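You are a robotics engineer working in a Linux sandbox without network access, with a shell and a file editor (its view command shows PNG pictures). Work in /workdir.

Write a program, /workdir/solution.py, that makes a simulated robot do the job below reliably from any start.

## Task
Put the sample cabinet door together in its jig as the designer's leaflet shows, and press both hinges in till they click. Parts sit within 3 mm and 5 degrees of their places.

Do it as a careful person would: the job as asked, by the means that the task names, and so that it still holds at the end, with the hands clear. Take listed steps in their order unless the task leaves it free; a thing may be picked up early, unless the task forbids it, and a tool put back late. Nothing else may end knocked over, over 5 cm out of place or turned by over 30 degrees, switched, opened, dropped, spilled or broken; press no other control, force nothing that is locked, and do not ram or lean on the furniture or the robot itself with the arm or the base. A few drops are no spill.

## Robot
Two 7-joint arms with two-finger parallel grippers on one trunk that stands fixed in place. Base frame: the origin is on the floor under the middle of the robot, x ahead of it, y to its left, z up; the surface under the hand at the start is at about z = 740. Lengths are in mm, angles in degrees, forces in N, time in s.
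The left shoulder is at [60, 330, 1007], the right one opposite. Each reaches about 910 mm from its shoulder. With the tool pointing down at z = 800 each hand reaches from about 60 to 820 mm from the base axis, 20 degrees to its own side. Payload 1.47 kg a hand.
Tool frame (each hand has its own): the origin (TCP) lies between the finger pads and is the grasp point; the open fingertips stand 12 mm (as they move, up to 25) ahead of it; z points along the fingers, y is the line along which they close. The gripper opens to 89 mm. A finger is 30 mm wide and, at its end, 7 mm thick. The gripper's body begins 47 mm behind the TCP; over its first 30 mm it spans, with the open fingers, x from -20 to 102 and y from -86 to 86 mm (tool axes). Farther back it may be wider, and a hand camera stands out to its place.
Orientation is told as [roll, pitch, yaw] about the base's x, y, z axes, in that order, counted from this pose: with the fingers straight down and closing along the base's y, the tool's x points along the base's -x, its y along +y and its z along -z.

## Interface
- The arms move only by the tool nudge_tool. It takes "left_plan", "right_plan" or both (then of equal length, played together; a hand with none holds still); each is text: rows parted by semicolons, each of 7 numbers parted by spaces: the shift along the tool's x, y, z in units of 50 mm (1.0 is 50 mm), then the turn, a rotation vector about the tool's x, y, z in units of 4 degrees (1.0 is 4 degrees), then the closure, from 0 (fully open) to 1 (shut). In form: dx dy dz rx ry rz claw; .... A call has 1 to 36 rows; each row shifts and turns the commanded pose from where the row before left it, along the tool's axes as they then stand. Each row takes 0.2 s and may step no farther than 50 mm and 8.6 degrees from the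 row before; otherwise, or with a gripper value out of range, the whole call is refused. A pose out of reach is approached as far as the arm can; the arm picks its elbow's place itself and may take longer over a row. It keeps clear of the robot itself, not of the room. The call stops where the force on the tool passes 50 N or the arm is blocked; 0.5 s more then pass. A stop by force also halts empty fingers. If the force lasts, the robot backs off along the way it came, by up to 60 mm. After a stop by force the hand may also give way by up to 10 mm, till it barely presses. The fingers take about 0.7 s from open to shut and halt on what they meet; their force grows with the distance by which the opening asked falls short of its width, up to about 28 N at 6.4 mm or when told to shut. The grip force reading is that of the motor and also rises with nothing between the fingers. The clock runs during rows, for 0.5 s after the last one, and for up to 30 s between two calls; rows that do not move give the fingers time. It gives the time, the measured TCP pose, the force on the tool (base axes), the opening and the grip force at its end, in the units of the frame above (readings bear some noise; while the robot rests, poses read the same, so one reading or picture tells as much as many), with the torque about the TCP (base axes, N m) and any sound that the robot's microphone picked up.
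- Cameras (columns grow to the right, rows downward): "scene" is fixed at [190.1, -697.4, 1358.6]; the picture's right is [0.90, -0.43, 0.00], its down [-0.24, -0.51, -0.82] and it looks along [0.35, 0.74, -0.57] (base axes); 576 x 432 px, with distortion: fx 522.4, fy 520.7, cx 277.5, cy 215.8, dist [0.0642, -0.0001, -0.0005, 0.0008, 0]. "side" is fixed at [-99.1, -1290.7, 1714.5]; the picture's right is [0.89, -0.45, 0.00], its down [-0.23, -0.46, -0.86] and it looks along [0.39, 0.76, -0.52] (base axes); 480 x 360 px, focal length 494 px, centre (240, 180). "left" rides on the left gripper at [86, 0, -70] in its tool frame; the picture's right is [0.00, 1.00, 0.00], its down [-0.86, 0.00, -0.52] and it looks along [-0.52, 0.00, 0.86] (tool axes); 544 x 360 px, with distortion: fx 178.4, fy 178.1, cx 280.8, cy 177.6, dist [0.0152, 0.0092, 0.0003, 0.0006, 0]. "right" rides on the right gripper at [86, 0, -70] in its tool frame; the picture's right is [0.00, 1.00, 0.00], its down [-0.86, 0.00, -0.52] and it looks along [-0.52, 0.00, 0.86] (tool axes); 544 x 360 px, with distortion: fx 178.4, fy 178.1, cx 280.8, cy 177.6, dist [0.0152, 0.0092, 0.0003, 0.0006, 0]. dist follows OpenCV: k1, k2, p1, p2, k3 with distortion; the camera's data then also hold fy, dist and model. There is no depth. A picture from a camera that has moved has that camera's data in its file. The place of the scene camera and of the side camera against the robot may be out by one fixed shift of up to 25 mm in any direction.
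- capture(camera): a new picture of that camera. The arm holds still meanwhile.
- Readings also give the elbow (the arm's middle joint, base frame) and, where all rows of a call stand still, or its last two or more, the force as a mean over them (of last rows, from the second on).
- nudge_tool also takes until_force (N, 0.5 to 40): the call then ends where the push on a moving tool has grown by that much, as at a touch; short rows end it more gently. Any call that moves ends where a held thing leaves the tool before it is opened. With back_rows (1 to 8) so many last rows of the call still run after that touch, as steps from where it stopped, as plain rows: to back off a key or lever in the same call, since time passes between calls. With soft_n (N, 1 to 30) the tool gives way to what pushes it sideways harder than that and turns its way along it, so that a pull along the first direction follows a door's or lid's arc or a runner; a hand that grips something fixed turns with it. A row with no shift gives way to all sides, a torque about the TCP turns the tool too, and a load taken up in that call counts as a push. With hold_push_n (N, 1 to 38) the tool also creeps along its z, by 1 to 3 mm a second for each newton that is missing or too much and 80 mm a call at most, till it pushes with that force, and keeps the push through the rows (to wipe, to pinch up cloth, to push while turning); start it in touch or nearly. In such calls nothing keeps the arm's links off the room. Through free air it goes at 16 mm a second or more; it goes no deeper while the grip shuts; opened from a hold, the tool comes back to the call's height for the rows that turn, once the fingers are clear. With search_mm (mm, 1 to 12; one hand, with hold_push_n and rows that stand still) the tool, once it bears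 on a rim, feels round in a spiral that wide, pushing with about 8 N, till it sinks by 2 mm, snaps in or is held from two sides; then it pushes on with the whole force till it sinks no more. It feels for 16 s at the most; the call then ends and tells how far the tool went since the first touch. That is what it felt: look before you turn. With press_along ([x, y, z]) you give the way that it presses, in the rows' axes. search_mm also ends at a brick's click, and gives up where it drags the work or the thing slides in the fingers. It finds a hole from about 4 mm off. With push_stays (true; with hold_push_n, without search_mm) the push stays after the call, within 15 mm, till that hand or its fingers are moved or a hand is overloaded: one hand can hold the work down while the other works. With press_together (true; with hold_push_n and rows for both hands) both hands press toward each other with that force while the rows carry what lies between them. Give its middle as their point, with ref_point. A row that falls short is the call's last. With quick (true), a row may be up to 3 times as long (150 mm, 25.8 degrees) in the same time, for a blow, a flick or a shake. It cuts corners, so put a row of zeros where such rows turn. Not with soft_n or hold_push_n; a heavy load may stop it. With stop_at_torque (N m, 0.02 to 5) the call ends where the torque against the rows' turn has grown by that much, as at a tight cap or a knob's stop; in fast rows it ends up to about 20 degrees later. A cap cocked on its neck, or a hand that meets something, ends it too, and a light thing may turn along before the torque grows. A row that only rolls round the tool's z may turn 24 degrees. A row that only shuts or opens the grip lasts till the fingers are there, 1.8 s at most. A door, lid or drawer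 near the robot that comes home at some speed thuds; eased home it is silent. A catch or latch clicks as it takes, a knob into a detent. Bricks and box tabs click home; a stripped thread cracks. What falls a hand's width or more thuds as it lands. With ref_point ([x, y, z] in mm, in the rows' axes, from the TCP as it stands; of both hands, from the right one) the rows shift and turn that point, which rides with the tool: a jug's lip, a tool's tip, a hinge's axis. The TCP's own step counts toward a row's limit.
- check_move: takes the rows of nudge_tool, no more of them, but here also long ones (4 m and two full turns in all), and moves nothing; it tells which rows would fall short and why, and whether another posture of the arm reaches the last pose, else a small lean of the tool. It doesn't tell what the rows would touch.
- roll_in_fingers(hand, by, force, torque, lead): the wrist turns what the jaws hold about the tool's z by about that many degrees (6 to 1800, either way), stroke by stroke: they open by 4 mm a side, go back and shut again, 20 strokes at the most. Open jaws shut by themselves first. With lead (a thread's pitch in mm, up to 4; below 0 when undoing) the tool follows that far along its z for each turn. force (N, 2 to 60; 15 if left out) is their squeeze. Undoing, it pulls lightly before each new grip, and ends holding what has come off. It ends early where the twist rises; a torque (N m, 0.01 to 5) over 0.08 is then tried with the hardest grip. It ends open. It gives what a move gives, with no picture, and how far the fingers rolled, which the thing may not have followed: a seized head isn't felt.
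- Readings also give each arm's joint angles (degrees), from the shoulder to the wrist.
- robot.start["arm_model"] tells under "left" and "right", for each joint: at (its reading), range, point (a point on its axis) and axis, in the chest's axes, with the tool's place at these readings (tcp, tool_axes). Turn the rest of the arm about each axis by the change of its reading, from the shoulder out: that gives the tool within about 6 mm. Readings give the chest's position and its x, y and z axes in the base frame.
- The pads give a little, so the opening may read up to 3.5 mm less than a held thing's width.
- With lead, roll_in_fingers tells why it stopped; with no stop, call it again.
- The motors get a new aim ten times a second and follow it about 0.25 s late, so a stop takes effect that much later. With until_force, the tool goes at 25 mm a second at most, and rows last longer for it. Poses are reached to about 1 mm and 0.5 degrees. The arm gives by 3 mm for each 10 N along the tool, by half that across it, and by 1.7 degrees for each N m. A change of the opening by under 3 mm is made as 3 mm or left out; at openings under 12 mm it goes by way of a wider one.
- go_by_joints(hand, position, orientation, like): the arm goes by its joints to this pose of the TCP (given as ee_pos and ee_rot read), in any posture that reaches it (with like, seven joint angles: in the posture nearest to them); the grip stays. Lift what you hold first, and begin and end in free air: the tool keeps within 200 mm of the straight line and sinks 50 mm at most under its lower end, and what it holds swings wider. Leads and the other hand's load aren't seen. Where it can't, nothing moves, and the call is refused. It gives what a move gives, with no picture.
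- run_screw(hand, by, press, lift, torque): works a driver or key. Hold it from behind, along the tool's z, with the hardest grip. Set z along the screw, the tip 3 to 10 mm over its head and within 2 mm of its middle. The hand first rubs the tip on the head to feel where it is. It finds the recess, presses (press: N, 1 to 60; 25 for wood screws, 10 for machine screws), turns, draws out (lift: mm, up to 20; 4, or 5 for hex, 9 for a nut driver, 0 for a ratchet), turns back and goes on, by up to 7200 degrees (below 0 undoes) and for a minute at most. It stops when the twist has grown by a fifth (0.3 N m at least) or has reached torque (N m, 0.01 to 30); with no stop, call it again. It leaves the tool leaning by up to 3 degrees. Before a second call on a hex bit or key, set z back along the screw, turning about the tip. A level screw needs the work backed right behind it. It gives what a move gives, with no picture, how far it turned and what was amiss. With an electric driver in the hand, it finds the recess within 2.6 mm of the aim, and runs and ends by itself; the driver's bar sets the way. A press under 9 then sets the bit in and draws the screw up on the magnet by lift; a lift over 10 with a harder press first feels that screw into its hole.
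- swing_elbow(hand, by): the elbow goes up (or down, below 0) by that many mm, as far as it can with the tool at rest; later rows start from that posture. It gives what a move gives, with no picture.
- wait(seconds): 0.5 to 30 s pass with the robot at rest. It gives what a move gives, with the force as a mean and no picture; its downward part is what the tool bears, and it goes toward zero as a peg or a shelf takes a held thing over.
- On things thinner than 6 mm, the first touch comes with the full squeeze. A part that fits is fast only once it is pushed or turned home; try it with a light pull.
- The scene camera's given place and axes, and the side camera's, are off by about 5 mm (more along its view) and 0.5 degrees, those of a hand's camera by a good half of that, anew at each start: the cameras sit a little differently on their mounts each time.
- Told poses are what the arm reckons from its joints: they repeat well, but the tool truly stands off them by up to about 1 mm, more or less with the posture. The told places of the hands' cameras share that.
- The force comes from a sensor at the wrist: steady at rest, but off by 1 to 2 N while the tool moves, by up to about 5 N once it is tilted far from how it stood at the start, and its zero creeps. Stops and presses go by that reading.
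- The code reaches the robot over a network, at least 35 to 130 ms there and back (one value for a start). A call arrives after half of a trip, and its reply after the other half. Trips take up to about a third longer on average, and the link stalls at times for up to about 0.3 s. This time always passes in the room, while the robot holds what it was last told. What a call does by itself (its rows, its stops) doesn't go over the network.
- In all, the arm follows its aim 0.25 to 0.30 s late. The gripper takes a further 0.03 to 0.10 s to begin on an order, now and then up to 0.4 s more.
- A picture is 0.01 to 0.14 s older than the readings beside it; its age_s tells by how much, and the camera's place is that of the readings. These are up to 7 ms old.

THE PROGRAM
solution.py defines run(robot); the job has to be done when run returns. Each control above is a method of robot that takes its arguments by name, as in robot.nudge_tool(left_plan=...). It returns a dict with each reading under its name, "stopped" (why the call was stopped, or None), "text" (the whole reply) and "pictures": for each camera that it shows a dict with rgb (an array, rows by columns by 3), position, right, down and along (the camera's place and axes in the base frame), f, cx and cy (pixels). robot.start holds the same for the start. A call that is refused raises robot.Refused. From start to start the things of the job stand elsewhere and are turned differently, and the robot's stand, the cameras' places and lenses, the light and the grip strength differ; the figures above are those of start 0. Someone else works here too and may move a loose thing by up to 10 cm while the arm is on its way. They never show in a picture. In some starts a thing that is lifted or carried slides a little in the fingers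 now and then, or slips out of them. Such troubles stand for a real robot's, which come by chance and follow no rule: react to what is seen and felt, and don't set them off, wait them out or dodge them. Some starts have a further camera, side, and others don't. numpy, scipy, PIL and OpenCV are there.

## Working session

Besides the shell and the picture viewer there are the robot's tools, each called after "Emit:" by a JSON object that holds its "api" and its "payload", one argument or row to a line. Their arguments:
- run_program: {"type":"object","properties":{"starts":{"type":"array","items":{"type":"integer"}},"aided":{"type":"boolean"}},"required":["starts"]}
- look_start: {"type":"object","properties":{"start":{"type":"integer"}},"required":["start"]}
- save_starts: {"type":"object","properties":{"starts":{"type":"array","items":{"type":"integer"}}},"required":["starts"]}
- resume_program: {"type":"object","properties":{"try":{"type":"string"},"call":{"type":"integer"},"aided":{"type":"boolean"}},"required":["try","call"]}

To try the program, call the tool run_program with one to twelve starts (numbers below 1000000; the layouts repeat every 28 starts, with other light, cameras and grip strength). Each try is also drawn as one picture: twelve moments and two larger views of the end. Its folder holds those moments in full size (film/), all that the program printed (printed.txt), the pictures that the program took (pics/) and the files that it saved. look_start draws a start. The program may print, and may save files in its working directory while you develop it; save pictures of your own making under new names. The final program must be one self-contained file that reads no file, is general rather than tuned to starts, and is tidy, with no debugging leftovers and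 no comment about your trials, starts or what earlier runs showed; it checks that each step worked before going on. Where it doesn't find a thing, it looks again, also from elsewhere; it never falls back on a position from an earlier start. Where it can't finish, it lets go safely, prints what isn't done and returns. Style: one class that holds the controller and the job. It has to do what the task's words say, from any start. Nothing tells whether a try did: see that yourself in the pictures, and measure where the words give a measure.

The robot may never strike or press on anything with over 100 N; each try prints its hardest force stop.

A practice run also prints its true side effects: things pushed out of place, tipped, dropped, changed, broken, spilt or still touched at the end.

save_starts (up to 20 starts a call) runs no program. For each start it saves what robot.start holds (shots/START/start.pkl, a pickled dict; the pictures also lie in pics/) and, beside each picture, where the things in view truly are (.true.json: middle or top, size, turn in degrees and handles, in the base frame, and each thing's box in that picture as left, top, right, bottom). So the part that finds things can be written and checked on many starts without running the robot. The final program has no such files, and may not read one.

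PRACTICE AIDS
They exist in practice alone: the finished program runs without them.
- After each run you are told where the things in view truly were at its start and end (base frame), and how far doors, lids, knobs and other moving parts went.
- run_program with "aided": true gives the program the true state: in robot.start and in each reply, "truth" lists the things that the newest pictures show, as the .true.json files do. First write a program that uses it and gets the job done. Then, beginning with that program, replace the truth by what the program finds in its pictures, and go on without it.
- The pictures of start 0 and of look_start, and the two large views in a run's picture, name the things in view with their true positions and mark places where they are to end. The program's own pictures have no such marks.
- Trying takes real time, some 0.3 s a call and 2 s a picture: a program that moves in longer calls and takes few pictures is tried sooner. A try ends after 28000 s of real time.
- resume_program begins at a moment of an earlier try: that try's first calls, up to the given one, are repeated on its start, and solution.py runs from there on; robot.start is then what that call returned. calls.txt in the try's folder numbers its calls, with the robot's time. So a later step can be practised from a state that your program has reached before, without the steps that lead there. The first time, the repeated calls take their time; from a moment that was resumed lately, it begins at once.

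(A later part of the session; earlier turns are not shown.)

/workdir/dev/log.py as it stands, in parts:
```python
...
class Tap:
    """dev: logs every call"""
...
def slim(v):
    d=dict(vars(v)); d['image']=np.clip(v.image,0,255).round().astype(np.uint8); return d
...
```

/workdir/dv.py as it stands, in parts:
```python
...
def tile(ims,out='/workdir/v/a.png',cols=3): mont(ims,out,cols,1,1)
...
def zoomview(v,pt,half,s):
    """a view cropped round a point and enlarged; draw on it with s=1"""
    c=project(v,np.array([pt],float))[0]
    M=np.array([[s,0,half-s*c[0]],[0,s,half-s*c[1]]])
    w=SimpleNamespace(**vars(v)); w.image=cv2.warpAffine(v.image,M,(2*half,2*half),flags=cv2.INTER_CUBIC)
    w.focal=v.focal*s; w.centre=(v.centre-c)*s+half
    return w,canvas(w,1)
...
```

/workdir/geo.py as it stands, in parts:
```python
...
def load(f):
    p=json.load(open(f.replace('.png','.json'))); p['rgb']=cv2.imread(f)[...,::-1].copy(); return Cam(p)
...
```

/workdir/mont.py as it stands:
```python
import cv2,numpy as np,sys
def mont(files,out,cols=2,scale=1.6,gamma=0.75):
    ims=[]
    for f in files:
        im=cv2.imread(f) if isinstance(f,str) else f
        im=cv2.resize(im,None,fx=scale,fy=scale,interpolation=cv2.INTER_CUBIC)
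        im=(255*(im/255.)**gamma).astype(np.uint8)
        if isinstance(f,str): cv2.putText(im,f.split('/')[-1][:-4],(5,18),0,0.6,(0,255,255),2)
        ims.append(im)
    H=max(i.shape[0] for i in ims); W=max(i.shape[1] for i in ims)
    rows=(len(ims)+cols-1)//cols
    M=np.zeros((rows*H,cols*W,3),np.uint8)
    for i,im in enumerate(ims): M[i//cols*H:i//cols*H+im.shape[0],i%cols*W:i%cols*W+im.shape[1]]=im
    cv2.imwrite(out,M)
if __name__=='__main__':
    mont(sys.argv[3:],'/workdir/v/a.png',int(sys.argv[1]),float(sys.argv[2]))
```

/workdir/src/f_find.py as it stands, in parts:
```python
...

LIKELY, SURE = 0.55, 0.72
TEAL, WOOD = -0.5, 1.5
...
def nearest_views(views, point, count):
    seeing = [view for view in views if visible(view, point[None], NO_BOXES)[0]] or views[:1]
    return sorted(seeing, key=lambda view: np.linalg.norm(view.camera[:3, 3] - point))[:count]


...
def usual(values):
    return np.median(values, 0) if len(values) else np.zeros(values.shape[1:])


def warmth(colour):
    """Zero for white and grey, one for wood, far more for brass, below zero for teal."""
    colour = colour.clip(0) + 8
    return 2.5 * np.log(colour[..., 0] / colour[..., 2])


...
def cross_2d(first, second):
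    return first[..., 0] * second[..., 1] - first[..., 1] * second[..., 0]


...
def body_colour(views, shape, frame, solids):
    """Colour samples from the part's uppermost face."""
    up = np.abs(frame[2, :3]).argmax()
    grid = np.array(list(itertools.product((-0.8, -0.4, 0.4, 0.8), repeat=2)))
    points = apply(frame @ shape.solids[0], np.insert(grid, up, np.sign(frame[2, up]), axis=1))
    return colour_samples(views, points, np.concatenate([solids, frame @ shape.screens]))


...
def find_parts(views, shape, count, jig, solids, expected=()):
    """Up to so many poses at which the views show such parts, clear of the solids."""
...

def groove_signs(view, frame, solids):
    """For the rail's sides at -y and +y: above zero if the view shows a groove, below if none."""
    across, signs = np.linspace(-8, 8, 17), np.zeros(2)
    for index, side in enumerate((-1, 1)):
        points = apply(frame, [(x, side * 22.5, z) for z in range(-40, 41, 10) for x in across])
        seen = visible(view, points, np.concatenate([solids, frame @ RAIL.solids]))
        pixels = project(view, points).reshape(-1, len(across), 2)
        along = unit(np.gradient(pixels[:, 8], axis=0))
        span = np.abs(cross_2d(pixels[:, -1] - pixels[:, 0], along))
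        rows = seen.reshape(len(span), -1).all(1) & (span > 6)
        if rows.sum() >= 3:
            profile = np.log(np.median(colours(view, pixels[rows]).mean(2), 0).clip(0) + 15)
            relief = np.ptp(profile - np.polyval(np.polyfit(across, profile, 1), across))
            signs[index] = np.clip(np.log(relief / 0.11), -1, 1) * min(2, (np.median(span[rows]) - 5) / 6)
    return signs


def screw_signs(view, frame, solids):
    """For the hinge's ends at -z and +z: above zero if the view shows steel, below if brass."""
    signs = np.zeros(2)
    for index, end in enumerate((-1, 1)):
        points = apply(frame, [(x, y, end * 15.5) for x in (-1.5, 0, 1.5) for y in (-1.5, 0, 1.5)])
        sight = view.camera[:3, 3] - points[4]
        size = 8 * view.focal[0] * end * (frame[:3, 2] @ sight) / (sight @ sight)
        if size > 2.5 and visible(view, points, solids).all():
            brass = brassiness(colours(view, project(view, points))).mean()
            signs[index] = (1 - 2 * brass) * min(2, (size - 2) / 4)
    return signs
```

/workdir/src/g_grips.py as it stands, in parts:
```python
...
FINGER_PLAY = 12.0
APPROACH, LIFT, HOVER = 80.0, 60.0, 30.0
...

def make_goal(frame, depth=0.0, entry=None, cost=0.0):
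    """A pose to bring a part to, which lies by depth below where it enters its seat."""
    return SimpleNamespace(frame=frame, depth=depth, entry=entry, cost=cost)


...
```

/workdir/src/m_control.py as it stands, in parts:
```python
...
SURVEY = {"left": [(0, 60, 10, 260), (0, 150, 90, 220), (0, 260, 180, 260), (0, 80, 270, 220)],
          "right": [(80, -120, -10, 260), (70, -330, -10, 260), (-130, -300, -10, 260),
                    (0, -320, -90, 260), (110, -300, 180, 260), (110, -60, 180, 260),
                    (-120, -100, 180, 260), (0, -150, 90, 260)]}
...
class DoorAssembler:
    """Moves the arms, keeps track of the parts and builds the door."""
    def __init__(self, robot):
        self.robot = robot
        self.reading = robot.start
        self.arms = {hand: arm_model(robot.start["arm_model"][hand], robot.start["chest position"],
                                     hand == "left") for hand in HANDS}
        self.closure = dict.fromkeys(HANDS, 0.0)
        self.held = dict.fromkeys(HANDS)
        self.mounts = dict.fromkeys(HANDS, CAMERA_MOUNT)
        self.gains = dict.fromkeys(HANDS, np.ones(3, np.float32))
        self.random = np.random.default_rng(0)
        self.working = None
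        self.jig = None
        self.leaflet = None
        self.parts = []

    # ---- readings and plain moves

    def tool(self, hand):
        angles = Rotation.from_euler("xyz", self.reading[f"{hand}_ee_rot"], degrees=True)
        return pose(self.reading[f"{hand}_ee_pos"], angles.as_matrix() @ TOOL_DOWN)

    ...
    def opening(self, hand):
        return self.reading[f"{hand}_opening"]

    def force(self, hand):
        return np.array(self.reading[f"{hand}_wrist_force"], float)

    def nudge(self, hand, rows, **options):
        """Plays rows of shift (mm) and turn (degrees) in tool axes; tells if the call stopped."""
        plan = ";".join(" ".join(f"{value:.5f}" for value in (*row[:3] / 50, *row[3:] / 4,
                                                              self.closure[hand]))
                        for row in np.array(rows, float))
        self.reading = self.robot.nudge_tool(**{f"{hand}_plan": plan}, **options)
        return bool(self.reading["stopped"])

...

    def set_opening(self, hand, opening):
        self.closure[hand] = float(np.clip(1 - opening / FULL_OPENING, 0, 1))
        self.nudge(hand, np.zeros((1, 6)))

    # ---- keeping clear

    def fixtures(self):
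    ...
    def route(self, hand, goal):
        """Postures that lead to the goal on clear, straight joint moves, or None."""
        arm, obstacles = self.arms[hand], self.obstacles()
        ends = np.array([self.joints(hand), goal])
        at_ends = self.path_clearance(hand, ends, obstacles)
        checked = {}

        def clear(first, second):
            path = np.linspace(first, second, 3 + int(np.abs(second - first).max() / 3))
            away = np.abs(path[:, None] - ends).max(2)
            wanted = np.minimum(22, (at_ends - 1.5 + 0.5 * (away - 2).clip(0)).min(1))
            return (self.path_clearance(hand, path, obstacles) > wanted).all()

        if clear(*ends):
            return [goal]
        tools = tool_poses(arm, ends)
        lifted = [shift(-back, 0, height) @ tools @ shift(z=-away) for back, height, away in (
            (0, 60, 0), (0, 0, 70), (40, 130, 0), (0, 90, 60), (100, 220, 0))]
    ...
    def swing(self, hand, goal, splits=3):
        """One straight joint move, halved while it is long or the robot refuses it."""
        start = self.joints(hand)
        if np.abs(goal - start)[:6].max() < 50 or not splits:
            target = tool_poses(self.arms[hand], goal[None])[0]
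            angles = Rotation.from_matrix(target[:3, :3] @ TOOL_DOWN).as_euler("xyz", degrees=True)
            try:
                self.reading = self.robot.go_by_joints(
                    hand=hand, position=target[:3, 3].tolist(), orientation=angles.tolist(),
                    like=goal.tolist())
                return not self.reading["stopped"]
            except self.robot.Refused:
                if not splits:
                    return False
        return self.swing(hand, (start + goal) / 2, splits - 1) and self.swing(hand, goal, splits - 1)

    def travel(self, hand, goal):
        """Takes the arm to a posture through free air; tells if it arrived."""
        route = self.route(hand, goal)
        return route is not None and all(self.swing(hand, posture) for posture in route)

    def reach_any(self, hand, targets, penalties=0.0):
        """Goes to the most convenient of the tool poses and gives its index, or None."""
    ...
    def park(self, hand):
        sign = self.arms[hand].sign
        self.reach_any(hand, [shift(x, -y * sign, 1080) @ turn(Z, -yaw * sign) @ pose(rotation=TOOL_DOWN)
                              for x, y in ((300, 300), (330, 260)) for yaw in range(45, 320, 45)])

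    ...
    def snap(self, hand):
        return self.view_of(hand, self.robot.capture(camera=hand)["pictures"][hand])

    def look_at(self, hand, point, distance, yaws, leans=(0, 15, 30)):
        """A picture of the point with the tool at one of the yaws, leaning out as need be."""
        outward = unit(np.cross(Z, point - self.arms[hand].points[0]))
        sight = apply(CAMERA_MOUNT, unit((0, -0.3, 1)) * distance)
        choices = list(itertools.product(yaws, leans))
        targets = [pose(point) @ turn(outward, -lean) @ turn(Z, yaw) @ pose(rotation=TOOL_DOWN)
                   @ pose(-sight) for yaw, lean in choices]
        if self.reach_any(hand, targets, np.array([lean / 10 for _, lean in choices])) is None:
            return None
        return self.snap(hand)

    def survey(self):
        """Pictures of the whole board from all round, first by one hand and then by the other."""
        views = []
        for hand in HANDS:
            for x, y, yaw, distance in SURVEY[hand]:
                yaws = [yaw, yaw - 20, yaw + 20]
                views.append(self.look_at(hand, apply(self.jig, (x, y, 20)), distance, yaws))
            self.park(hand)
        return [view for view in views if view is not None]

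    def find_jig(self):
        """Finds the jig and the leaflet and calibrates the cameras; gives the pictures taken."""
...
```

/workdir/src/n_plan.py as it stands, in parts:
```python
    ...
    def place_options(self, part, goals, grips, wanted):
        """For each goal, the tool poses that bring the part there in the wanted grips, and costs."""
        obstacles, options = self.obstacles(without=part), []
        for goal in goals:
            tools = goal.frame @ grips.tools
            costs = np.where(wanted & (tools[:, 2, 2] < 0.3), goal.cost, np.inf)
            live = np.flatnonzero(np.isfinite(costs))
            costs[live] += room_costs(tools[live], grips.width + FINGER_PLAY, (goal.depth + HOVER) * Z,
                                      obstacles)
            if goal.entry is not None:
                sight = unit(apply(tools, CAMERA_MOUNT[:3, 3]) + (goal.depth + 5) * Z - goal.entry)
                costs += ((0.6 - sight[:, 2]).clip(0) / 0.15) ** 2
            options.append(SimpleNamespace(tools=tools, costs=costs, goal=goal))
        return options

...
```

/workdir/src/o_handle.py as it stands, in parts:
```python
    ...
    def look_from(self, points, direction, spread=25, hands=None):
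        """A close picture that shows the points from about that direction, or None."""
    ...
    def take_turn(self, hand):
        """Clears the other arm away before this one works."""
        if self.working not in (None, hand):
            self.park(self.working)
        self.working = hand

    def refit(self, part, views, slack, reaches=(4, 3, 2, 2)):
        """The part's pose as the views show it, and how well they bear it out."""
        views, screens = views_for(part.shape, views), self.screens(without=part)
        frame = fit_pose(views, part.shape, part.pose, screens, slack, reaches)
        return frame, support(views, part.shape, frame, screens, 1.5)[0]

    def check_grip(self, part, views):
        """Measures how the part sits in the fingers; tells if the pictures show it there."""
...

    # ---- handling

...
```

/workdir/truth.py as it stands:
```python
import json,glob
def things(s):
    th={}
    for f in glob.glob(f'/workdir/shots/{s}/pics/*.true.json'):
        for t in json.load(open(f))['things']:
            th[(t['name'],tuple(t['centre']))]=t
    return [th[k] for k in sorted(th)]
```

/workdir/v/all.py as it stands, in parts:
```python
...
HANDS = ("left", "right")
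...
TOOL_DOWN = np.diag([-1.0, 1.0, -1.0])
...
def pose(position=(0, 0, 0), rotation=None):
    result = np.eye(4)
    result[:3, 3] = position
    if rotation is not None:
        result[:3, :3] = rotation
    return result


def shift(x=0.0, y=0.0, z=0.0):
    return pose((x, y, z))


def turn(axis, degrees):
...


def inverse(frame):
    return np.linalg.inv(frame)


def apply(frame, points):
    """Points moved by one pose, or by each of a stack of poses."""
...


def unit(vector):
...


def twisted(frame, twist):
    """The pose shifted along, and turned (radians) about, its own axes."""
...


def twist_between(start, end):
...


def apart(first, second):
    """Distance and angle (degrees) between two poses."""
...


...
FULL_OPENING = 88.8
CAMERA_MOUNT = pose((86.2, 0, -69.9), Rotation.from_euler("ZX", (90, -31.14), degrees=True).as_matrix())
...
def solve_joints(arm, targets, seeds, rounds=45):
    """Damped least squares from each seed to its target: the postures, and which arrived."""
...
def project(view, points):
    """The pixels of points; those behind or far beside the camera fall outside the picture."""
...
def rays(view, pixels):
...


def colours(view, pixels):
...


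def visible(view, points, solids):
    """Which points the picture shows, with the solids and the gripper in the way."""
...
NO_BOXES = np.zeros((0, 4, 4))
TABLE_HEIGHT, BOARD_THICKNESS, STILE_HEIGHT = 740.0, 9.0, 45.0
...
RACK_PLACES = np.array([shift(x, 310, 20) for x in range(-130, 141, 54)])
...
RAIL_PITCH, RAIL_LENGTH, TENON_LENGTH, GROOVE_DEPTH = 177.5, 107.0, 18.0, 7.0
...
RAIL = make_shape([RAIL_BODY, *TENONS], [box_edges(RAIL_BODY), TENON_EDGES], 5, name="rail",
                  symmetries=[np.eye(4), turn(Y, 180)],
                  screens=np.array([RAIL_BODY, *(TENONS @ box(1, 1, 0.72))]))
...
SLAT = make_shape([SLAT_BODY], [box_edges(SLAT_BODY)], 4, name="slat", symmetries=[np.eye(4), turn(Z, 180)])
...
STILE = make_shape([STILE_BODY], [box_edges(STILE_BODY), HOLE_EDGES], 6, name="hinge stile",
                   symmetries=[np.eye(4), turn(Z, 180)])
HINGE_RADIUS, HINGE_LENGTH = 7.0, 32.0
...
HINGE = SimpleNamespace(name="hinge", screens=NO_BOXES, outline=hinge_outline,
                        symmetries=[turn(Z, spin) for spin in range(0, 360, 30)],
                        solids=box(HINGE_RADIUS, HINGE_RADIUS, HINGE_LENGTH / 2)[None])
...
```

```bash
cd /workdir; grep " cmd " runs/012_start0/trace.txt
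```

```text
start cmd [0. 0. 0.] err [-0.  -0.3 -0.4] [0.3 0.2 0.1]
[0. 0. 0.] cmd [0. 0. 0.] err [-0.2 -0.1 -0.2] [ 0.2 -0.1  0.1]
[0. 0. 0.] cmd [0. 0. 0.] err [-0.2 -0.1 -0.1] [ 0.2 -0.1  0.1]
[  0.   0. -10.] cmd [  0.   0. -10.] err [ 0.1 -0.3  0.9] [ 0.2 -0.1  0.1]
[  0.   0. -10.] cmd [  0.   0. -20.] err [-0.1 -0.4 -0.1] [ 0.2 -0.1  0.1]
[0. 0. 0.] cmd [  0.   0. -20.] err [-0.1 -0.4 -0.3] [ 0.2 -0.1  0.1]
[0.5 0.  0. ] cmd [  0.5   0.  -20. ] err [-0.6 -0.4 -0.2] [ 0.2 -0.1  0.1]
[0.5 0.  0. ] cmd [  1.   0. -20.] err [ 0.3  0.3 -0.1] [ 0.2 -0.1  0.1]
[0.5 0.  0. ] cmd [  1.5   0.  -20. ] err [-0.4  0.2  0. ] [ 0.2 -0.1  0.1]
[0.5 0.  0. ] cmd [  2.   0. -20.] err [ 0.1 -0.4 -0.1] [ 0.2 -0.1  0.1]
[0.5 0.  0. ] cmd [  2.5   0.  -20. ] err [-0.5 -0.3 -0.1] [ 0.2 -0.1  0.1]
[-0.5  0.   0. ] cmd [  2.   0. -20.] err [-0.  -0.3 -0.1] [ 0.2 -0.1  0.1]
[-0.5  0.   0. ] cmd [  1.5   0.  -20. ] err [-0.4  0.2 -0.1] [ 0.2 -0.1  0.1]
[-0.5  0.   0. ] cmd [  1.   0. -20.] err [ 0.1  0.2 -0.1] [ 0.2 -0.1  0.1]
[-0.5  0.   0. ] cmd [  0.5   0.  -20. ] err [ 0.6  0.2 -0.1] [ 0.2 -0.1  0.1]
[-0.5  0.   0. ] cmd [  0.   0. -20.] err [-0.4 -0.6 -0.1] [ 0.2 -0.1  0.1]
[0. 0. 3.] cmd [  0.   0. -17.] err [ 0.1 -0.4  0.2] [ 0.2 -0.1  0.1]
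[ 0.  0. -3.] cmd [  0.   0. -20.] err [-0.1 -0.5 -0.7] [0.2 0.  0.1]
[0. 0. 3.] cmd [  0.   0. -17.] err [-0.1 -0.5 -0.1] [ 0.2 -0.1  0.1]
[ 0.  0. -3.] cmd [  0.   0. -20.] err [-0.2 -0.4 -0.7] [0.2 0.  0.1]
[ 0.  0. -3.] cmd [  0.   0. -23.] err [-0.2 -0.4  0.4] [ 0.2 -0.1  0.1]
[ 0.  0. -3.] cmd [  0.   0. -26.] err [ 0.2 -0.4  0.2] [ 0.2 -0.1  0.1]
[ 0.  0. -3.] cmd [  0.   0. -29.] err [ 0.3 -0.5 -0.1] [0.2 0.  0.1]
[1. 0. 6.] cmd [  1.   0. -23.] err [ 0.   0.4 -0.2] [0.2 0.  0.1]
[ 0.  0. -6.] cmd [  1.   0. -29.] err [-0.1  0.4  0.5] [ 0.2 -0.1  0.1]
[1. 0. 6.] cmd [  2.   0. -23.] err [-0.5 -0.3  0.3] [ 0.2 -0.1  0.1]
[ 0.  0. -6.] cmd [  2.   0. -29.] err [ 0.1 -0.4  0.1] [ 0.2 -0.1  0.1]
[-2.  0.  6.] cmd [  0.   0. -23.] err [-0.2  0.3  0. ] [ 0.2 -0.1  0.1]
[ 0.  0. -6.] cmd [  0.   0. -29.] err [ 0.4 -0.   0. ] [ 0.2 -0.1  0.1]
[0. 1. 0.] cmd [  0.   1. -29.] err [0.1 0.5 0.2] [ 0.2 -0.1  0.1]
[0. 1. 0.] cmd [  0.   2. -29.] err [-0.  -0.6  0.1] [ 0.2 -0.1  0.1]
[ 0. -1.  0.] cmd [  0.   1. -29.] err [0.  0.4 0.1] [ 0.2 -0.1  0.1]
[ 0. -1.  0.] cmd [  0.   0. -29.] err [ 0.2 -0.4  0. ] [ 0.2 -0.1  0.1]
[  0.   0. -10.] cmd [  0.   0. -39.] err [ 0.1 -0.   0. ] [ 0.2 -0.1  0.1]
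[  0.   0. -10.] cmd [  0.   0. -49.] err [ 0.5 -0.   0.1] [ 0.2 -0.1  0.1]
[ 0.  0. 20.] cmd [  0.   0. -29.] err [0.2 0.6 0.3] [ 0.2 -0.1  0.1]
[  0.   0. -10.] cmd [  0.   0. -39.] err [-0.3 -0.1  0. ] [ 0.2 -0.1  0.1]
wait cmd [  0.   0. -39.] err [-0.3 -0.1  0.2] [ 0.2 -0.1  0.1]
```

```bash
cd /workdir; cat > t2.py <<'E'
exec(open('dv.py').read())
def ld(n):
    d,p,so=pickle.load(open(glob.glob(f'runs/011_start0/n{n:03d}_*.pkl')[0],'rb')); v=SimpleNamespace(**d); v.image=v.image.astype(np.float32); return v,p,so
ims=[]
H=[np.array([677,-102,756.]),np.array([662,-266,756.])]
for n in (34,38,46,51,55,59,64,68,72,74,100,103):
    v,_,so=ld(n)
    for h in H:
        d=np.linalg.norm(v.camera[:3,3]-h)
        if d<200 and visible(v,h[None],NO_BOXES)[0]:
            w,im=zoomview(v,h,125,d/178*5); ims.append(im)
v,_,_=ld(46)
for px in ((500,195),(480,115),(400,160)):
    pt=v.camera[:3,3]+100*rays(v,[px])[0]; ims.append(zoomview(v,pt,125,2.5)[1])
tile(ims[:18],cols=6)
E
python3 t2.py
```

```text
(no output)
```

View /workdir/v/a.png

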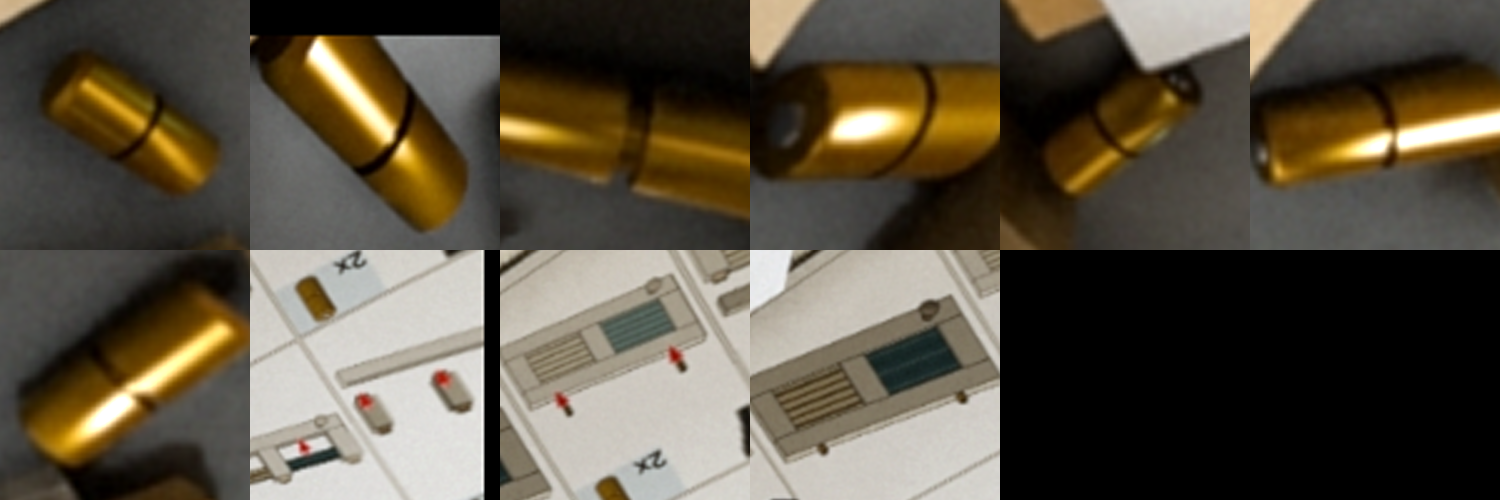

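```bash
cd /workdir; cat > t2.py <<'E'
exec(open('dv.py').read())
def ld(n):
    d,p,so=pickle.load(open(glob.glob(f'runs/011_start0/n{n:03d}_*.pkl')[0],'rb')); v=SimpleNamespace(**d); v.image=v.image.astype(np.float32); return v,p,so
for n,side in ((34,-1),(38,1),(42,-1),(46,1),(51,-1),(55,1)):
    v,(_,f),so=ld(n); ac=np.linspace(-10,10,21)
    pts=apply(f,[(x,side*22.5,z) for z in range(-40,41,10) for x in ac]); seen=visible(v,pts,np.concatenate([so,f@RAIL.solids])).reshape(9,-1).all(1)
    pr=np.median(colours(v,project(v,pts).reshape(9,-1,2)[seen]).mean(2),0); print(n,seen.sum(),pr.round().astype(int)[::int(np.sign(f[2,0]))])
for n in (74,84,88,92,115,119,123,146):
    v,(_,f),so=ld(n); end=np.sign(apply(inverse(f),v.camera[:3,3])[2]); ac=np.linspace(-10,10,11)
    print(n,[colours(v,project(v,apply(f,[(x,side*19,end*53.5) for x in ac]))).mean(1).round().astype(int) for side in (-1,1)])
for n,end in ((59,-1),(64,1),(68,-1)):
    v,(_,f),so=ld(n)
    c=colours(v,project(v,apply(f,[(x,y,end*16) for x in (-2,0,2) for y in (-2,0,2)]))); print(n,c.mean(0),c[:,2].round())
E
python3 t2.py
```

```text
34 4 [38 46 46 49 54 56 59 62 67 70 73 73 77 77 76 77 78 79 80 81 87]
38 6 [36 43 46 50 54 57 54 43 37 36 34 33 32 29 34 53 69 73 76 74 86]
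42 9 [ 55  64  65  69  72  77  79  83  84  85  86  87  87  88  89  95  95  95  95  91 103]
46 9 [26 28 32 34 36 42 36 23 21 20 20 19 15 10 11 36 53 53 53 51 59]
51 4 [30 37 38 39 42 51 49 35 30 31 30 30 29 20 16 40 59 58 59 57 69]
55 9 [48 53 54 54 60 74 74 66 54 49 43 34 27 21 29 60 82 85 86 82 96]
74 [array([100,  89,  82,  76,  71,  67,  59,  55,  49,  51,  41]), array([85, 79, 83, 53, 54, 70, 89, 67, 16, 13,  8])]
84 [array([196, 194, 193, 196, 195, 194, 195, 194, 197, 198, 199]), array([200, 198, 195,  77,  41,  41,  45,  64, 197, 196, 199])]
88 [array([201, 195, 193, 194, 196, 197, 199, 194, 198, 198, 190]), array([201, 199, 199,  64,  41,  40,  45,  87, 193, 194, 197])]
92 [array([199, 200, 199, 199, 200, 196, 199, 199, 197, 198, 200]), array([201, 199, 199, 105,  23,  29,  30,  47, 209, 199, 201])]
115 [array([195, 194, 193, 193, 189, 189, 191, 192, 192, 194, 195]), array([194, 194, 195,  55,  47,  49,  45, 137, 196, 195, 189])]
119 [array([198, 193, 191, 191, 189, 189, 187, 190, 191, 195, 196]), array([196, 195, 194,  55,  42,  45,  41, 129, 195, 195, 200])]
123 [array([195, 191, 191, 191, 188, 186, 188, 189, 188, 192, 193]), array([189, 191, 193,  47,  21,  25,  27,  95, 194, 195, 190])]
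146 [array([194, 192, 194,  37,  30,  35,  32, 108, 199, 195, 167]), array([193, 196, 198,  58,  42,  46,  46,  94, 195, 195, 196])]
59 [12.88  6.29  2.04] [ 0.  0.  0.  0.  0. -1. -2.  4. 17.]
64 [30.6  25.87 20.36] [29. 29. 44. 19. 25. 18.  7. 11.  1.]
68 [40.35 34.09 26.62] [ 18.  21.  28.  11.  20.  26. 103.   8.   5.]
```

```bash
cd /workdir; python3 - <<'E'
p='src/f_find.py'; s=open(p).read()
a=s.index('def groove_signs')
s=s[:a]+'''def groove_signs(view, frame, solids):
    """For the rail's sides at -y and +y: above zero if the view shows a groove, below if none.

    A groove shows as a dark band on the side and as a dark notch in the shoulders.
    """
    across, signs = np.linspace(-9, 9, 19), np.zeros(2)
    end = np.sign(apply(inverse(frame), view.camera[:3, 3])[2])
    strips = ([(22.5, z) for z in range(-40, 41, 10)], [(y, end * 53.5) for y in (17, 18, 19, 20)])
    for (index, side), strip in itertools.product(enumerate((-1, 1)), strips):
        points = apply(frame, [(x, side * y, z) for y, z in strip for x in across])
        seen = visible(view, points, np.concatenate([solids, frame @ RAIL.solids]))
        pixels = project(view, points).reshape(len(strip), -1, 2)
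        along = np.gradient(pixels[:, 9], axis=0)
        span = np.abs(cross_2d(pixels[:, -1] - pixels[:, 0], unit(along)))
        rows = seen.reshape(len(strip), -1).all(1) & (span > 8) & (np.linalg.norm(along, axis=1) > 0.6)
        if rows.sum() >= 3:
            profile = np.log(np.median(colours(view, pixels[rows]).mean(2), 0).clip(0) + 15)
            rim = np.minimum(np.maximum.accumulate(profile), np.maximum.accumulate(profile[::-1])[::-1])
            signs[index] += (np.clip((rim - profile).max() / 0.1 - 1.2, -1, 1)
                             * min(2, (np.median(span[rows]) - 7) / 5))
    return signs


def screw_signs(view, frame, solids):
    """For the hinge's ends at -z and +z: above zero if the view shows steel, below if brass."""
    signs = np.zeros(2)
    for index, end in enumerate((-1, 1)):
        points = apply(frame, [(x, y, end * 16) for x in (-1.6, 0, 1.6) for y in (-1.6, 0, 1.6)])
        sight = view.camera[:3, 3] - points[4]
        size = 2 * HINGE_RADIUS * view.focal[0] * end * (frame[:3, 2] @ sight) / (sight @ sight)
        if size > 6 and visible(view, points, solids).all():
            red, _, blue = colours(view, project(view, points)).mean(0).clip(0)
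            signs[index] = np.clip(5 * (blue + 2) / (red + 5) - 2.2, -1, 1) * min(2, (size - 5) / 4)
    return signs
'''
open(p,'w').write(s)

p='src/m_control.py'; s=open(p).read()
a=s.index('    def nudge('); b=s.index('    def set_opening')
s=s[:a]+'''    def aim(self, hand):
        """The pose that the arm was last sent to, which its rows start from."""
        aim = self.aims[hand]
        return self.tool(hand) if aim is None or apart(aim, self.tool(hand))[0] > 8 else aim

    def nudge(self, hand, rows, **options):
        """Plays rows of shift (mm) and turn (degrees) in tool axes; tells if the call stopped."""
        rows, aim = np.array(rows, float), self.aim(hand)
        plan = ";".join(" ".join(f"{value:.5f}" for value in (*row[:3] / 50, *row[3:] / 4,
                                                              self.closure[hand])) for row in rows)
        self.reading = self.robot.nudge_tool(**{f"{hand}_plan": plan}, **options)
        for row in rows:
            aim = twisted(aim, np.r_[row[:3], np.radians(row[3:])])
        self.aims[hand] = None if self.reading["stopped"] or "hold_push_n" in options else aim
        return bool(self.reading["stopped"])

    def slide(self, hand, target, step=20.0, **options):
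        """Goes straight to the target in rows of at most step mm; tells if the call stopped."""
        twist = twist_between(self.aim(hand), target)
        count = int(min(36, 1 + max(np.linalg.norm(twist[:3]) / step,
                                    np.degrees(np.linalg.norm(twist[3:])) / 4)))
        rows = [np.r_[Rotation.from_rotvec(twist[3:] * row / count).inv().apply(twist[:3]),
                      np.degrees(twist[3:])] / count for row in range(count)]
        return self.nudge(hand, rows, **options)

'''+s[b:]
s=s.replace('''        self.held = dict''','''        self.aims = dict.fromkeys(HANDS)
        self.held = dict''')
s=s.replace('''                return not self.reading["stopped"]
            except''','''                self.aims[hand] = None if self.reading["stopped"] else target
                return not self.reading["stopped"]
            except''')
s=s.replace('''        checked = {}

''','''        checked = {}
        if at_ends[1] < 1:
            return None

''')
s=s.replace('''        self.parts = []
''','''        self.parts = []
        self.views = []
''')
s=s.replace('''    def set_opening(self, hand, opening):
        self.closure[hand] = float(np.clip(1 - opening / FULL_OPENING, 0, 1))
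        self.nudge(hand, np.zeros((1, 6)))
''','''    def set_opening(self, hand, opening):
        closure = float(np.clip(1 - opening / FULL_OPENING, 0, 1))
        if closure != self.closure[hand]:
            self.closure[hand] = closure
            self.nudge(hand, np.zeros((1, 6)))
''')
s=s.replace('''        sight = apply(CAMERA_MOUNT, unit((0, -0.3, 1)) * distance)
        choices = list(itertools.product(yaws, leans))
        targets = [pose(point) @ turn(outward, -lean) @ turn(Z, yaw) @ pose(rotation=TOOL_DOWN)
                   @ pose(-sight) for yaw, lean in choices]
        if self.reach_any(hand, targets, np.array([lean / 10 for _, lean in choices])) is None:
''','''        choices = list(itertools.product(yaws, leans, (0, 50, 100)))
        targets = [pose(point) @ turn(outward, -lean) @ turn(Z, yaw) @ pose(rotation=TOOL_DOWN)
                   @ pose(-apply(CAMERA_MOUNT, unit((0, -0.3, 1)) * (distance + farther)))
                   for yaw, lean, farther in choices]
        if self.reach_any(hand, targets, np.dot(choices, (0, 0.1, 0.06))) is None:
''')
s=s.replace('''        for hand in HANDS:
            for x, y, yaw, distance in SURVEY[hand]:''','''        for hand in HANDS[::-1] if self.working == "right" else HANDS:
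            self.take_turn(hand)
            self.set_opening(hand, FULL_OPENING)
            for x, y, yaw, distance in SURVEY[hand]:''')
s=s.replace('''distance, yaws))
            self.park(hand)
''','''distance, yaws))
''')
open(p,'w').write(s)
p='src/o_handle.py'; s=open(p).read()
a=s.index('    # ---- handling')
s=s[:a]
open(p,'w').write(s.rstrip()+'\n')
E
cat > src/h_seats.py <<'E'


# --------------------------------------------------------------------------------- the leaflet

def make_seat(name, shape, kind, frame, entry, depth):
    """A part's place in the jig's frame; it goes in at the height of entry and down by depth."""
    return SimpleNamespace(name=name, shape=shape, kind=kind, frame=frame, depth=depth,
                           entry=np.r_[frame[:2, 3], entry])


SHOULDER = STILE_HEIGHT + RAIL_LENGTH
DOOR_TOP = SHOULDER + STILE_HEIGHT
HINGE_PROUD = 15.0
STEPS = [
    [make_seat(name, RAIL, kind, shift(0, y, STILE_HEIGHT + RAIL_LENGTH / 2) @ turn(Z, 180 * (y > 0)),
               STILE_HEIGHT, TENON_LENGTH)
     for name, kind, y in (("the middle rail", "middle", 0), ("the left end rail", "end", RAIL_PITCH),
                           ("the right end rail", "end", -RAIL_PITCH))],
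    *[[make_seat(f"the {kind} slat of row {row + 1}", SLAT, kind, shift(0, side * RAIL_PITCH / 2, foot + 20),
                 SHOULDER, SHOULDER + TENON_LENGTH - foot) for kind, side in (("teal", 1), ("cream", -1))]
      for row, foot in enumerate(STILE_HEIGHT - GROOVE_DEPTH + 40 * np.arange(3))],
    [make_seat("the hinge stile", STILE, "stile", shift(z=SHOULDER + STILE_HEIGHT / 2),
               SHOULDER + TENON_LENGTH, TENON_LENGTH)],
    [make_seat(f"the {name} hinge", HINGE, "hinge", shift(0, y, DOOR_TOP + HINGE_PROUD - HINGE_LENGTH / 2),
               DOOR_TOP, HINGE_LENGTH - HINGE_PROUD) for name, y in (("left", 130), ("right", -130))]]
SEATS = [seat for step in STEPS for seat in step]
E
python3 - <<'E'
p='/workdir/src/g_grips.py'; s=open(p).read()
s=s.replace('''def make_goal(frame, depth=0.0, entry=None, cost=0.0):
    """A pose to bring a part to, which lies by depth below where it enters its seat."""
    return SimpleNamespace(frame=frame, depth=depth, entry=entry, cost=cost)
''','''def make_goal(frame, cost=0.0, seat=None, short=0.0):
    """A pose at which to let go of a part: on the board, or in a seat and short of its end."""
    return SimpleNamespace(frame=shift(z=short) @ frame, cost=cost, seat=seat, short=short,
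                           depth=0.0 if seat is None else seat.depth - short)
''')
open(p,'w').write(s)
p='/workdir/src/n_plan.py'; s=open(p).read()
s=s.replace('''            if goal.entry is not None:
                sight = unit(apply(tools, CAMERA_MOUNT[:3, 3]) + (goal.depth + 5) * Z - goal.entry)
''','''            if goal.seat is not None:
                sight = unit(apply(tools, CAMERA_MOUNT[:3, 3]) + (goal.depth + 5) * Z
                             - apply(self.jig, goal.seat.entry))
''')
open(p,'w').write(s)
E
cat > src/p_job.py <<'E'

    def take_stock(self, views):
        """Finds all the parts in the views; what was learnt of those that have not moved is kept."""
        known, self.parts, self.views = self.parts, [], views
        for shape in (STILE, SLAT, RAIL, HINGE):
            before = [part for part in known if part.shape is shape]
            expected = [part.pose for part in before] or self.jig @ RACK_PLACES[:6 * (shape is SLAT)]
            count = sum(seat.shape is shape for seat in SEATS)
            for frame in find_parts(views, shape, count, self.jig, self.screens(), expected):
                part = SimpleNamespace(shape=shape, pose=frame, hand=None, grip=None, seat=None, signs=np.zeros(2))
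                self.parts.append(part)
        for part in self.parts:
            self.study(part, views)

    def study(self, part, views):
        """Adds up what the views tell of the part's colour, its grooves or its screw."""
        screens = self.screens(without=part)
        if part.shape is SLAT:
            teal = usual(warmth(body_colour(views, SLAT, part.pose, screens))) < TEAL
            part.signs += (-1, 1)[int(teal)]
        elif part.shape is not STILE:
            signs = groove_signs if part.shape is RAIL else screw_signs
            part.signs += sum(signs(view, part.pose, screens) for view in views)

    def reading_of(self, part):
        """The part's kind, the turn that sets its frame the right way round, and how sure that is."""
        if part.shape is SLAT:
            return "teal" if part.signs[0] > 0 else "cream", np.eye(4), np.inf
        if part.shape is STILE:
            return "stile", np.eye(4), np.inf
        if part.shape is HINGE:
            return "hinge", turn(Y, 180 * (part.signs[0] > part.signs[1])), np.ptp(part.signs)
        rails = [other for other in self.parts if other.shape is RAIL and other is not part]
        signs = [part.signs] + [rail.signs for rail in rails] + [np.zeros(2)] * (2 - len(rails))
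        grooves = np.array([(1, 1), (-1, 1), (1, -1)]) / 2
        scores = np.full(3, -np.inf)
        for kinds in itertools.product(range(3), repeat=3):
            if kinds.count(0) == 1:
                scores[kinds[0]] = max(scores[kinds[0]], (grooves[list(kinds)] * signs).sum())
        best = scores.argmax()
        return "end" if best else "middle", turn(Z, 180 * (best == 2)), np.ptp(np.sort(scores)[1:])

    def examine(self, part):
        """Looks at a rail's sides or a hinge's ends till it is clear which is which."""
        for index in np.tile(np.argsort(np.abs(part.signs)), 2):
            if self.reading_of(part)[2] > CERTAIN:
                break
            side = 2 * index - 1
            if part.shape is RAIL:
                points, normal = [(x, side * 23, z) for x in (-5, 5) for z in (-30, 0, 30)], side * Y
            else:
                points, normal = [(x, y, side * 17) for x in (-3, 3) for y in (-3, 3)], side * Z
            view = self.look_from(apply(part.pose, points), part.pose[:3, :3] @ normal + 0.8 * Z)
            if view is not None:
                frame, score = self.refit(part, [view] + nearest_views(self.views, part.pose[:3, 3], 3), (1.5, 2))
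                if score > LIKELY:
                    part.pose = frame
                    self.study(part, [view])
                self.note("examine", side, score, part.signs, view=view, part=part, frame=frame)

    # ---- handling

    def holding(self, hand, width):
        return width - 5 < self.opening(hand) < width + 2.5

    def go_near(self, hand, target, joints):
        """Travels to the target in the posture that is nearest to these joints."""
        joints, arrived = solve_joints(self.arms[hand], target[None], joints[None])
        return arrived[0] and self.travel(hand, joints[0])

    def pick(self, plan):
        """Takes hold of the part and lifts it; tells if that worked."""
        hand, part, views = plan.hand, plan.part, []
        self.take_turn(hand)
        self.set_opening(hand, plan.opening)
        if not self.go_near(hand, plan.grasp @ shift(z=-APPROACH), plan.pick_joints):
            return False
        grasp = plan.grasp
        for back in (APPROACH, 40):
            self.slide(hand, grasp @ shift(z=-back))
            views.append(self.snap(hand))
            frame, score = self.refit(part, views, (2, 2.5))
            yaw = (part.pose[:3, :3] @ twist_between(part.pose, frame)[3:])[2]
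            self.note("pick", back, score, frame[:3, 3] - part.pose[:3, 3], np.degrees(twist_between(part.pose, frame)[3:]), view=views[-1], part=part, frame=frame)
            if score < 0.4:
                return False
            grasp = pose(frame[:3, 3]) @ turn(Z, np.degrees(yaw)) @ pose(-part.pose[:3, 3]) @ plan.grasp
        self.slide(hand, grasp, 4, until_force=8)
        self.set_opening(hand, 0)
        if not self.holding(hand, plan.width):
            return False
        part.hand, part.grip, self.held[hand] = hand, plan.grip, part
        self.slide(hand, shift(z=LIFT) @ self.aim(hand), 8)
        return self.holding(hand, plan.width)

    def carry(self, part, frame, step=10.0, **options):
        """Moves the held part straight to this pose; tells if the call stopped."""
        return self.slide(part.hand, frame @ inverse(part.grip), step, **options)

    def held_pose(self, part):
        return self.tool(part.hand) @ part.grip

    def let_go(self, plan):
        hand, part = plan.hand, plan.part
        part.pose = self.held_pose(part)
        self.set_opening(hand, plan.width + FINGER_PLAY)
        part.hand = self.held[hand] = None
        self.slide(hand, shift(z=plan.goal.depth + HOVER) @ self.aim(hand), 15)

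    def hover(self, plan):
        hand, part, goal = plan.hand, plan.part, plan.goal
        if not self.go_near(hand, shift(z=goal.depth + HOVER) @ goal.frame @ inverse(part.grip), plan.place_joints):
            return None
        views = []
        for height in (HOVER, 8):
            self.carry(part, shift(z=goal.depth + height) @ goal.frame)
            views.append(self.snap(hand))
            score = self.check_grip(part, views[-1:])
            twist = twist_between(inverse(plan.grip), inverse(part.grip))
            self.note("grip", height, score, twist[:3], np.degrees(twist[3:]), view=views[-1], part=part, frame=self.held_pose(part))
        return views

    def goals_for(self, part, seats):
        kind, right_way, _ = self.reading_of(part)
        turns = [np.eye(4), turn(Z, 180)] if kind == "middle" else [np.eye(4)]
        shorts = {SLAT.name: ((0, 0), (6, 1.5), (12, 3), (20, 5)), HINGE.name: ((10, 0),)}.get(part.shape.name, ((0, 0),))
        return [make_goal(self.jig @ seat.frame @ about @ same @ right_way, cost, seat, short)
                for seat in seats if seat.kind == kind
                for about in turns for same in part.shape.symmetries for short, cost in shorts]
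E
sed -i 's/^LIKELY, SURE = 0.55, 0.72/LIKELY, SURE = 0.55, 0.72\nCERTAIN = 1.0/' src/f_find.py
cat >> dev/log.py <<'E'
_SH={s.name:s for s in (RAIL,SLAT,STILE,HINGE)}
class _P(pickle.Pickler):
    def persistent_id(s,o):
        for k,v in _SH.items():
            if o is v: return ('shape',k)
        for i,v in enumerate(SEATS):
            if o is v: return ('seat',i)
class _U(pickle.Unpickler):
    def persistent_load(s,p): return _SH[p[1]] if p[0]=='shape' else SEATS[p[1]]
def checkpoint(A,tag='',extra=None):
    d={k:v for k,v in vars(A).items() if k not in('robot','reading','views')}
    d['views']=[slim(v) for v in A.views]
    with open('ck%03d.pkl'%A.robot.n,'wb') as f: _P(f).dump((d,extra))
    print('== checkpoint',A.robot.n,tag,file=A.robot.f,flush=True)
def restore(robot,path):
    d,extra=_U(open(path,'rb')).load()
    A=DoorAssembler.__new__(DoorAssembler); vars(A).update(d); A.robot=Tap(robot); A.reading=robot.start; A.robot.n=int(path[-7:-4])
    A.views=[SimpleNamespace(**{**v,'image':v['image'].astype(np.float32)}) for v in A.views]
    return A,extra
E
cat > dev/ex5.py <<'E'
def rel(A,p): return twist_between(p.goal.frame,A.held_pose(p.part))*[1,1,1,57.3,57.3,57.3]
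def run(robot):
    A=DoorAssembler(Tap(robot)); A.take_stock(A.find_jig()); J=A.jig
    of=lambda sh:[p for p in A.parts if p.shape is sh and p.seat is None]
    A.note('signs',[p.signs for p in A.parts if p.shape in (RAIL,HINGE)],say=True)
    seats=list(STEPS[0])
    for r in of(RAIL):
        A.examine(r); A.note('rail',r.signs,A.reading_of(r)[::2],say=True)
        for k in range(2):
            p=A.plan(r,A.goals_for(r,seats))
            if not A.pick(p): print('pick failed'); return
            V=A.hover(p)
            if not V: print('hover failed'); return
            A.note('inhand',groove_signs(V[-1],A.held_pose(r),A.screens()),say=True)
            A.carry(r,shift(z=-2)@p.goal.frame,1,until_force=5)
            A.note('down',rel(A,p),A.force(p.hand),say=True)
            A.let_go(p); v=A.snap(p.hand); f,sc=A.refit(r,[v],(2,2)); r.pose=f
            A.note('placed',sc,twist_between(p.goal.frame,f)*[1,1,1,57,57,57],view=v,part=r,frame=f,say=True)
            if p.goal.seat is not None: break
        r.seat=p.goal.seat; seats=[q for q in seats if q is not r.seat]
    A.set_opening(A.working,80); checkpoint(A,'rails')
    s=[s for s in of(SLAT) if A.reading_of(s)[0]=='teal'][0]
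    p=A.plan(s,A.goals_for(s,STEPS[1])); A.note('plan',p.cost,p.goal.short,inverse(p.grip)[:3,2:].T,say=True)
    if not A.pick(p): print('pick failed'); return
    V=A.hover(p)
    A.carry(s,shift(z=p.goal.depth-14)@p.goal.frame,2,until_force=5); checkpoint(A,'slat above',p); v=A.snap(p.hand)
    A.note('slat',view=v,part=s,frame=A.held_pose(s),shapes=[(RAIL,q.pose) for q in A.parts if q.shape is RAIL])
    A.carry(s,shift(z=p.goal.depth-24)@p.goal.frame,.7,until_force=3); A.note('entry',rel(A,p),A.force(p.hand),say=True); v=A.snap(p.hand)
    A.note('slat',view=v,part=s,frame=A.held_pose(s),shapes=[(RAIL,q.pose) for q in A.parts if q.shape is RAIL])
E
./build.sh dev/log.py dev/ex5.py
```

```text
1688 solution.py
```

Emit:
{"api": "run_program", "payload": {
  "starts": [0],
  "aided": true
}}

```text
start 0: the program crashed; ended at 33 s after 28 calls; force stops 0; side effects: none; picture: runs/013_start0/film.png
truly, at the start (base frame, mm): end rail middle [760.0, -153.0, 760.0], turned 153.0 degrees; middle rail middle [749.0, -63.0, 760.0], turned 85.0 degrees; end rail middle [570.0, -304.0, 760.0], turned -171.0 degrees; beadboard slat middle [485.0, 330.0, 769.0], turned -90.0 degrees; beadboard slat middle [593.0, 330.0, 769.0], turned -90.0 degrees; beadboard slat middle [755.0, 330.0, 769.0], turned -90.0 degrees; beadboard slat middle [539.0, 330.0, 769.0], turned -90.0 degrees; beadboard slat middle [647.0, 330.0, 769.0], turned -90.0 degrees; beadboard slat middle [701.0, 330.0, 769.0], turned -90.0 degrees; hinge stile middle [480.0, -7.0, 771.0], turned -99.0 degrees; barrel hinge middle [677.0, -102.0, 756.0], turned -145.0 degrees; barrel hinge middle [662.0, -266.0, 756.0], turned 55.0 degrees; knob stile middle [600.0, 20.0,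 771.0], turned -90.0 degrees; door kit board middle [625.0, 20.0, 756.0], turned -90.0 degrees
truly, at the end (base frame, mm): end rail middle [760.0, -153.0, 760.0], turned 153.0 degrees; middle rail middle [749.0, -63.0, 760.0], turned 85.0 degrees; end rail middle [570.0, -304.0, 760.0], turned -171.0 degrees; beadboard slat middle [485.0, 330.0, 769.0], turned -90.0 degrees; beadboard slat middle [593.0, 330.0, 769.0], turned -90.0 degrees; beadboard slat middle [755.0, 330.0, 769.0], turned -90.0 degrees; beadboard slat middle [539.0, 330.0, 769.0], turned -90.0 degrees; beadboard slat middle [647.0, 330.0, 769.0], turned -90.0 degrees; beadboard slat middle [701.0, 330.0, 769.0], turned -90.0 degrees; hinge stile middle [480.0, -7.0, 771.0], turned -99.0 degrees; barrel hinge middle [677.0, -102.0, 756.0], turned -145.0 degrees; barrel hinge middle [662.0, -266.0, 756.0], turned 55.0 degrees; knob stile middle [600.0, 20.0, 771.0], turned -90.0 degrees; door kit board middle [625.0, 20.0, 756.0], turned -90.0 degrees; door leaflet middle [943.0, 3.0, 873.0], turned -89.0 degrees
truly, parts that move: drink can ring pull turns from 0 (shut) to 100 (open) degrees: -0 at the start, -0 to -0 on the way, -0 at the end
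Traceback (most recent call last):
  File "solution.py", line 1664, in run
    A.note('signs',[p.signs for p in A.parts if p.shape in (RAIL,HINGE)],say=True)
                                                ^^^^^^^^^^^^^^^^^^^^^^^
ValueError: The truth value of an array with more than one element is ambiguous. Use a.any() or a.all()
```

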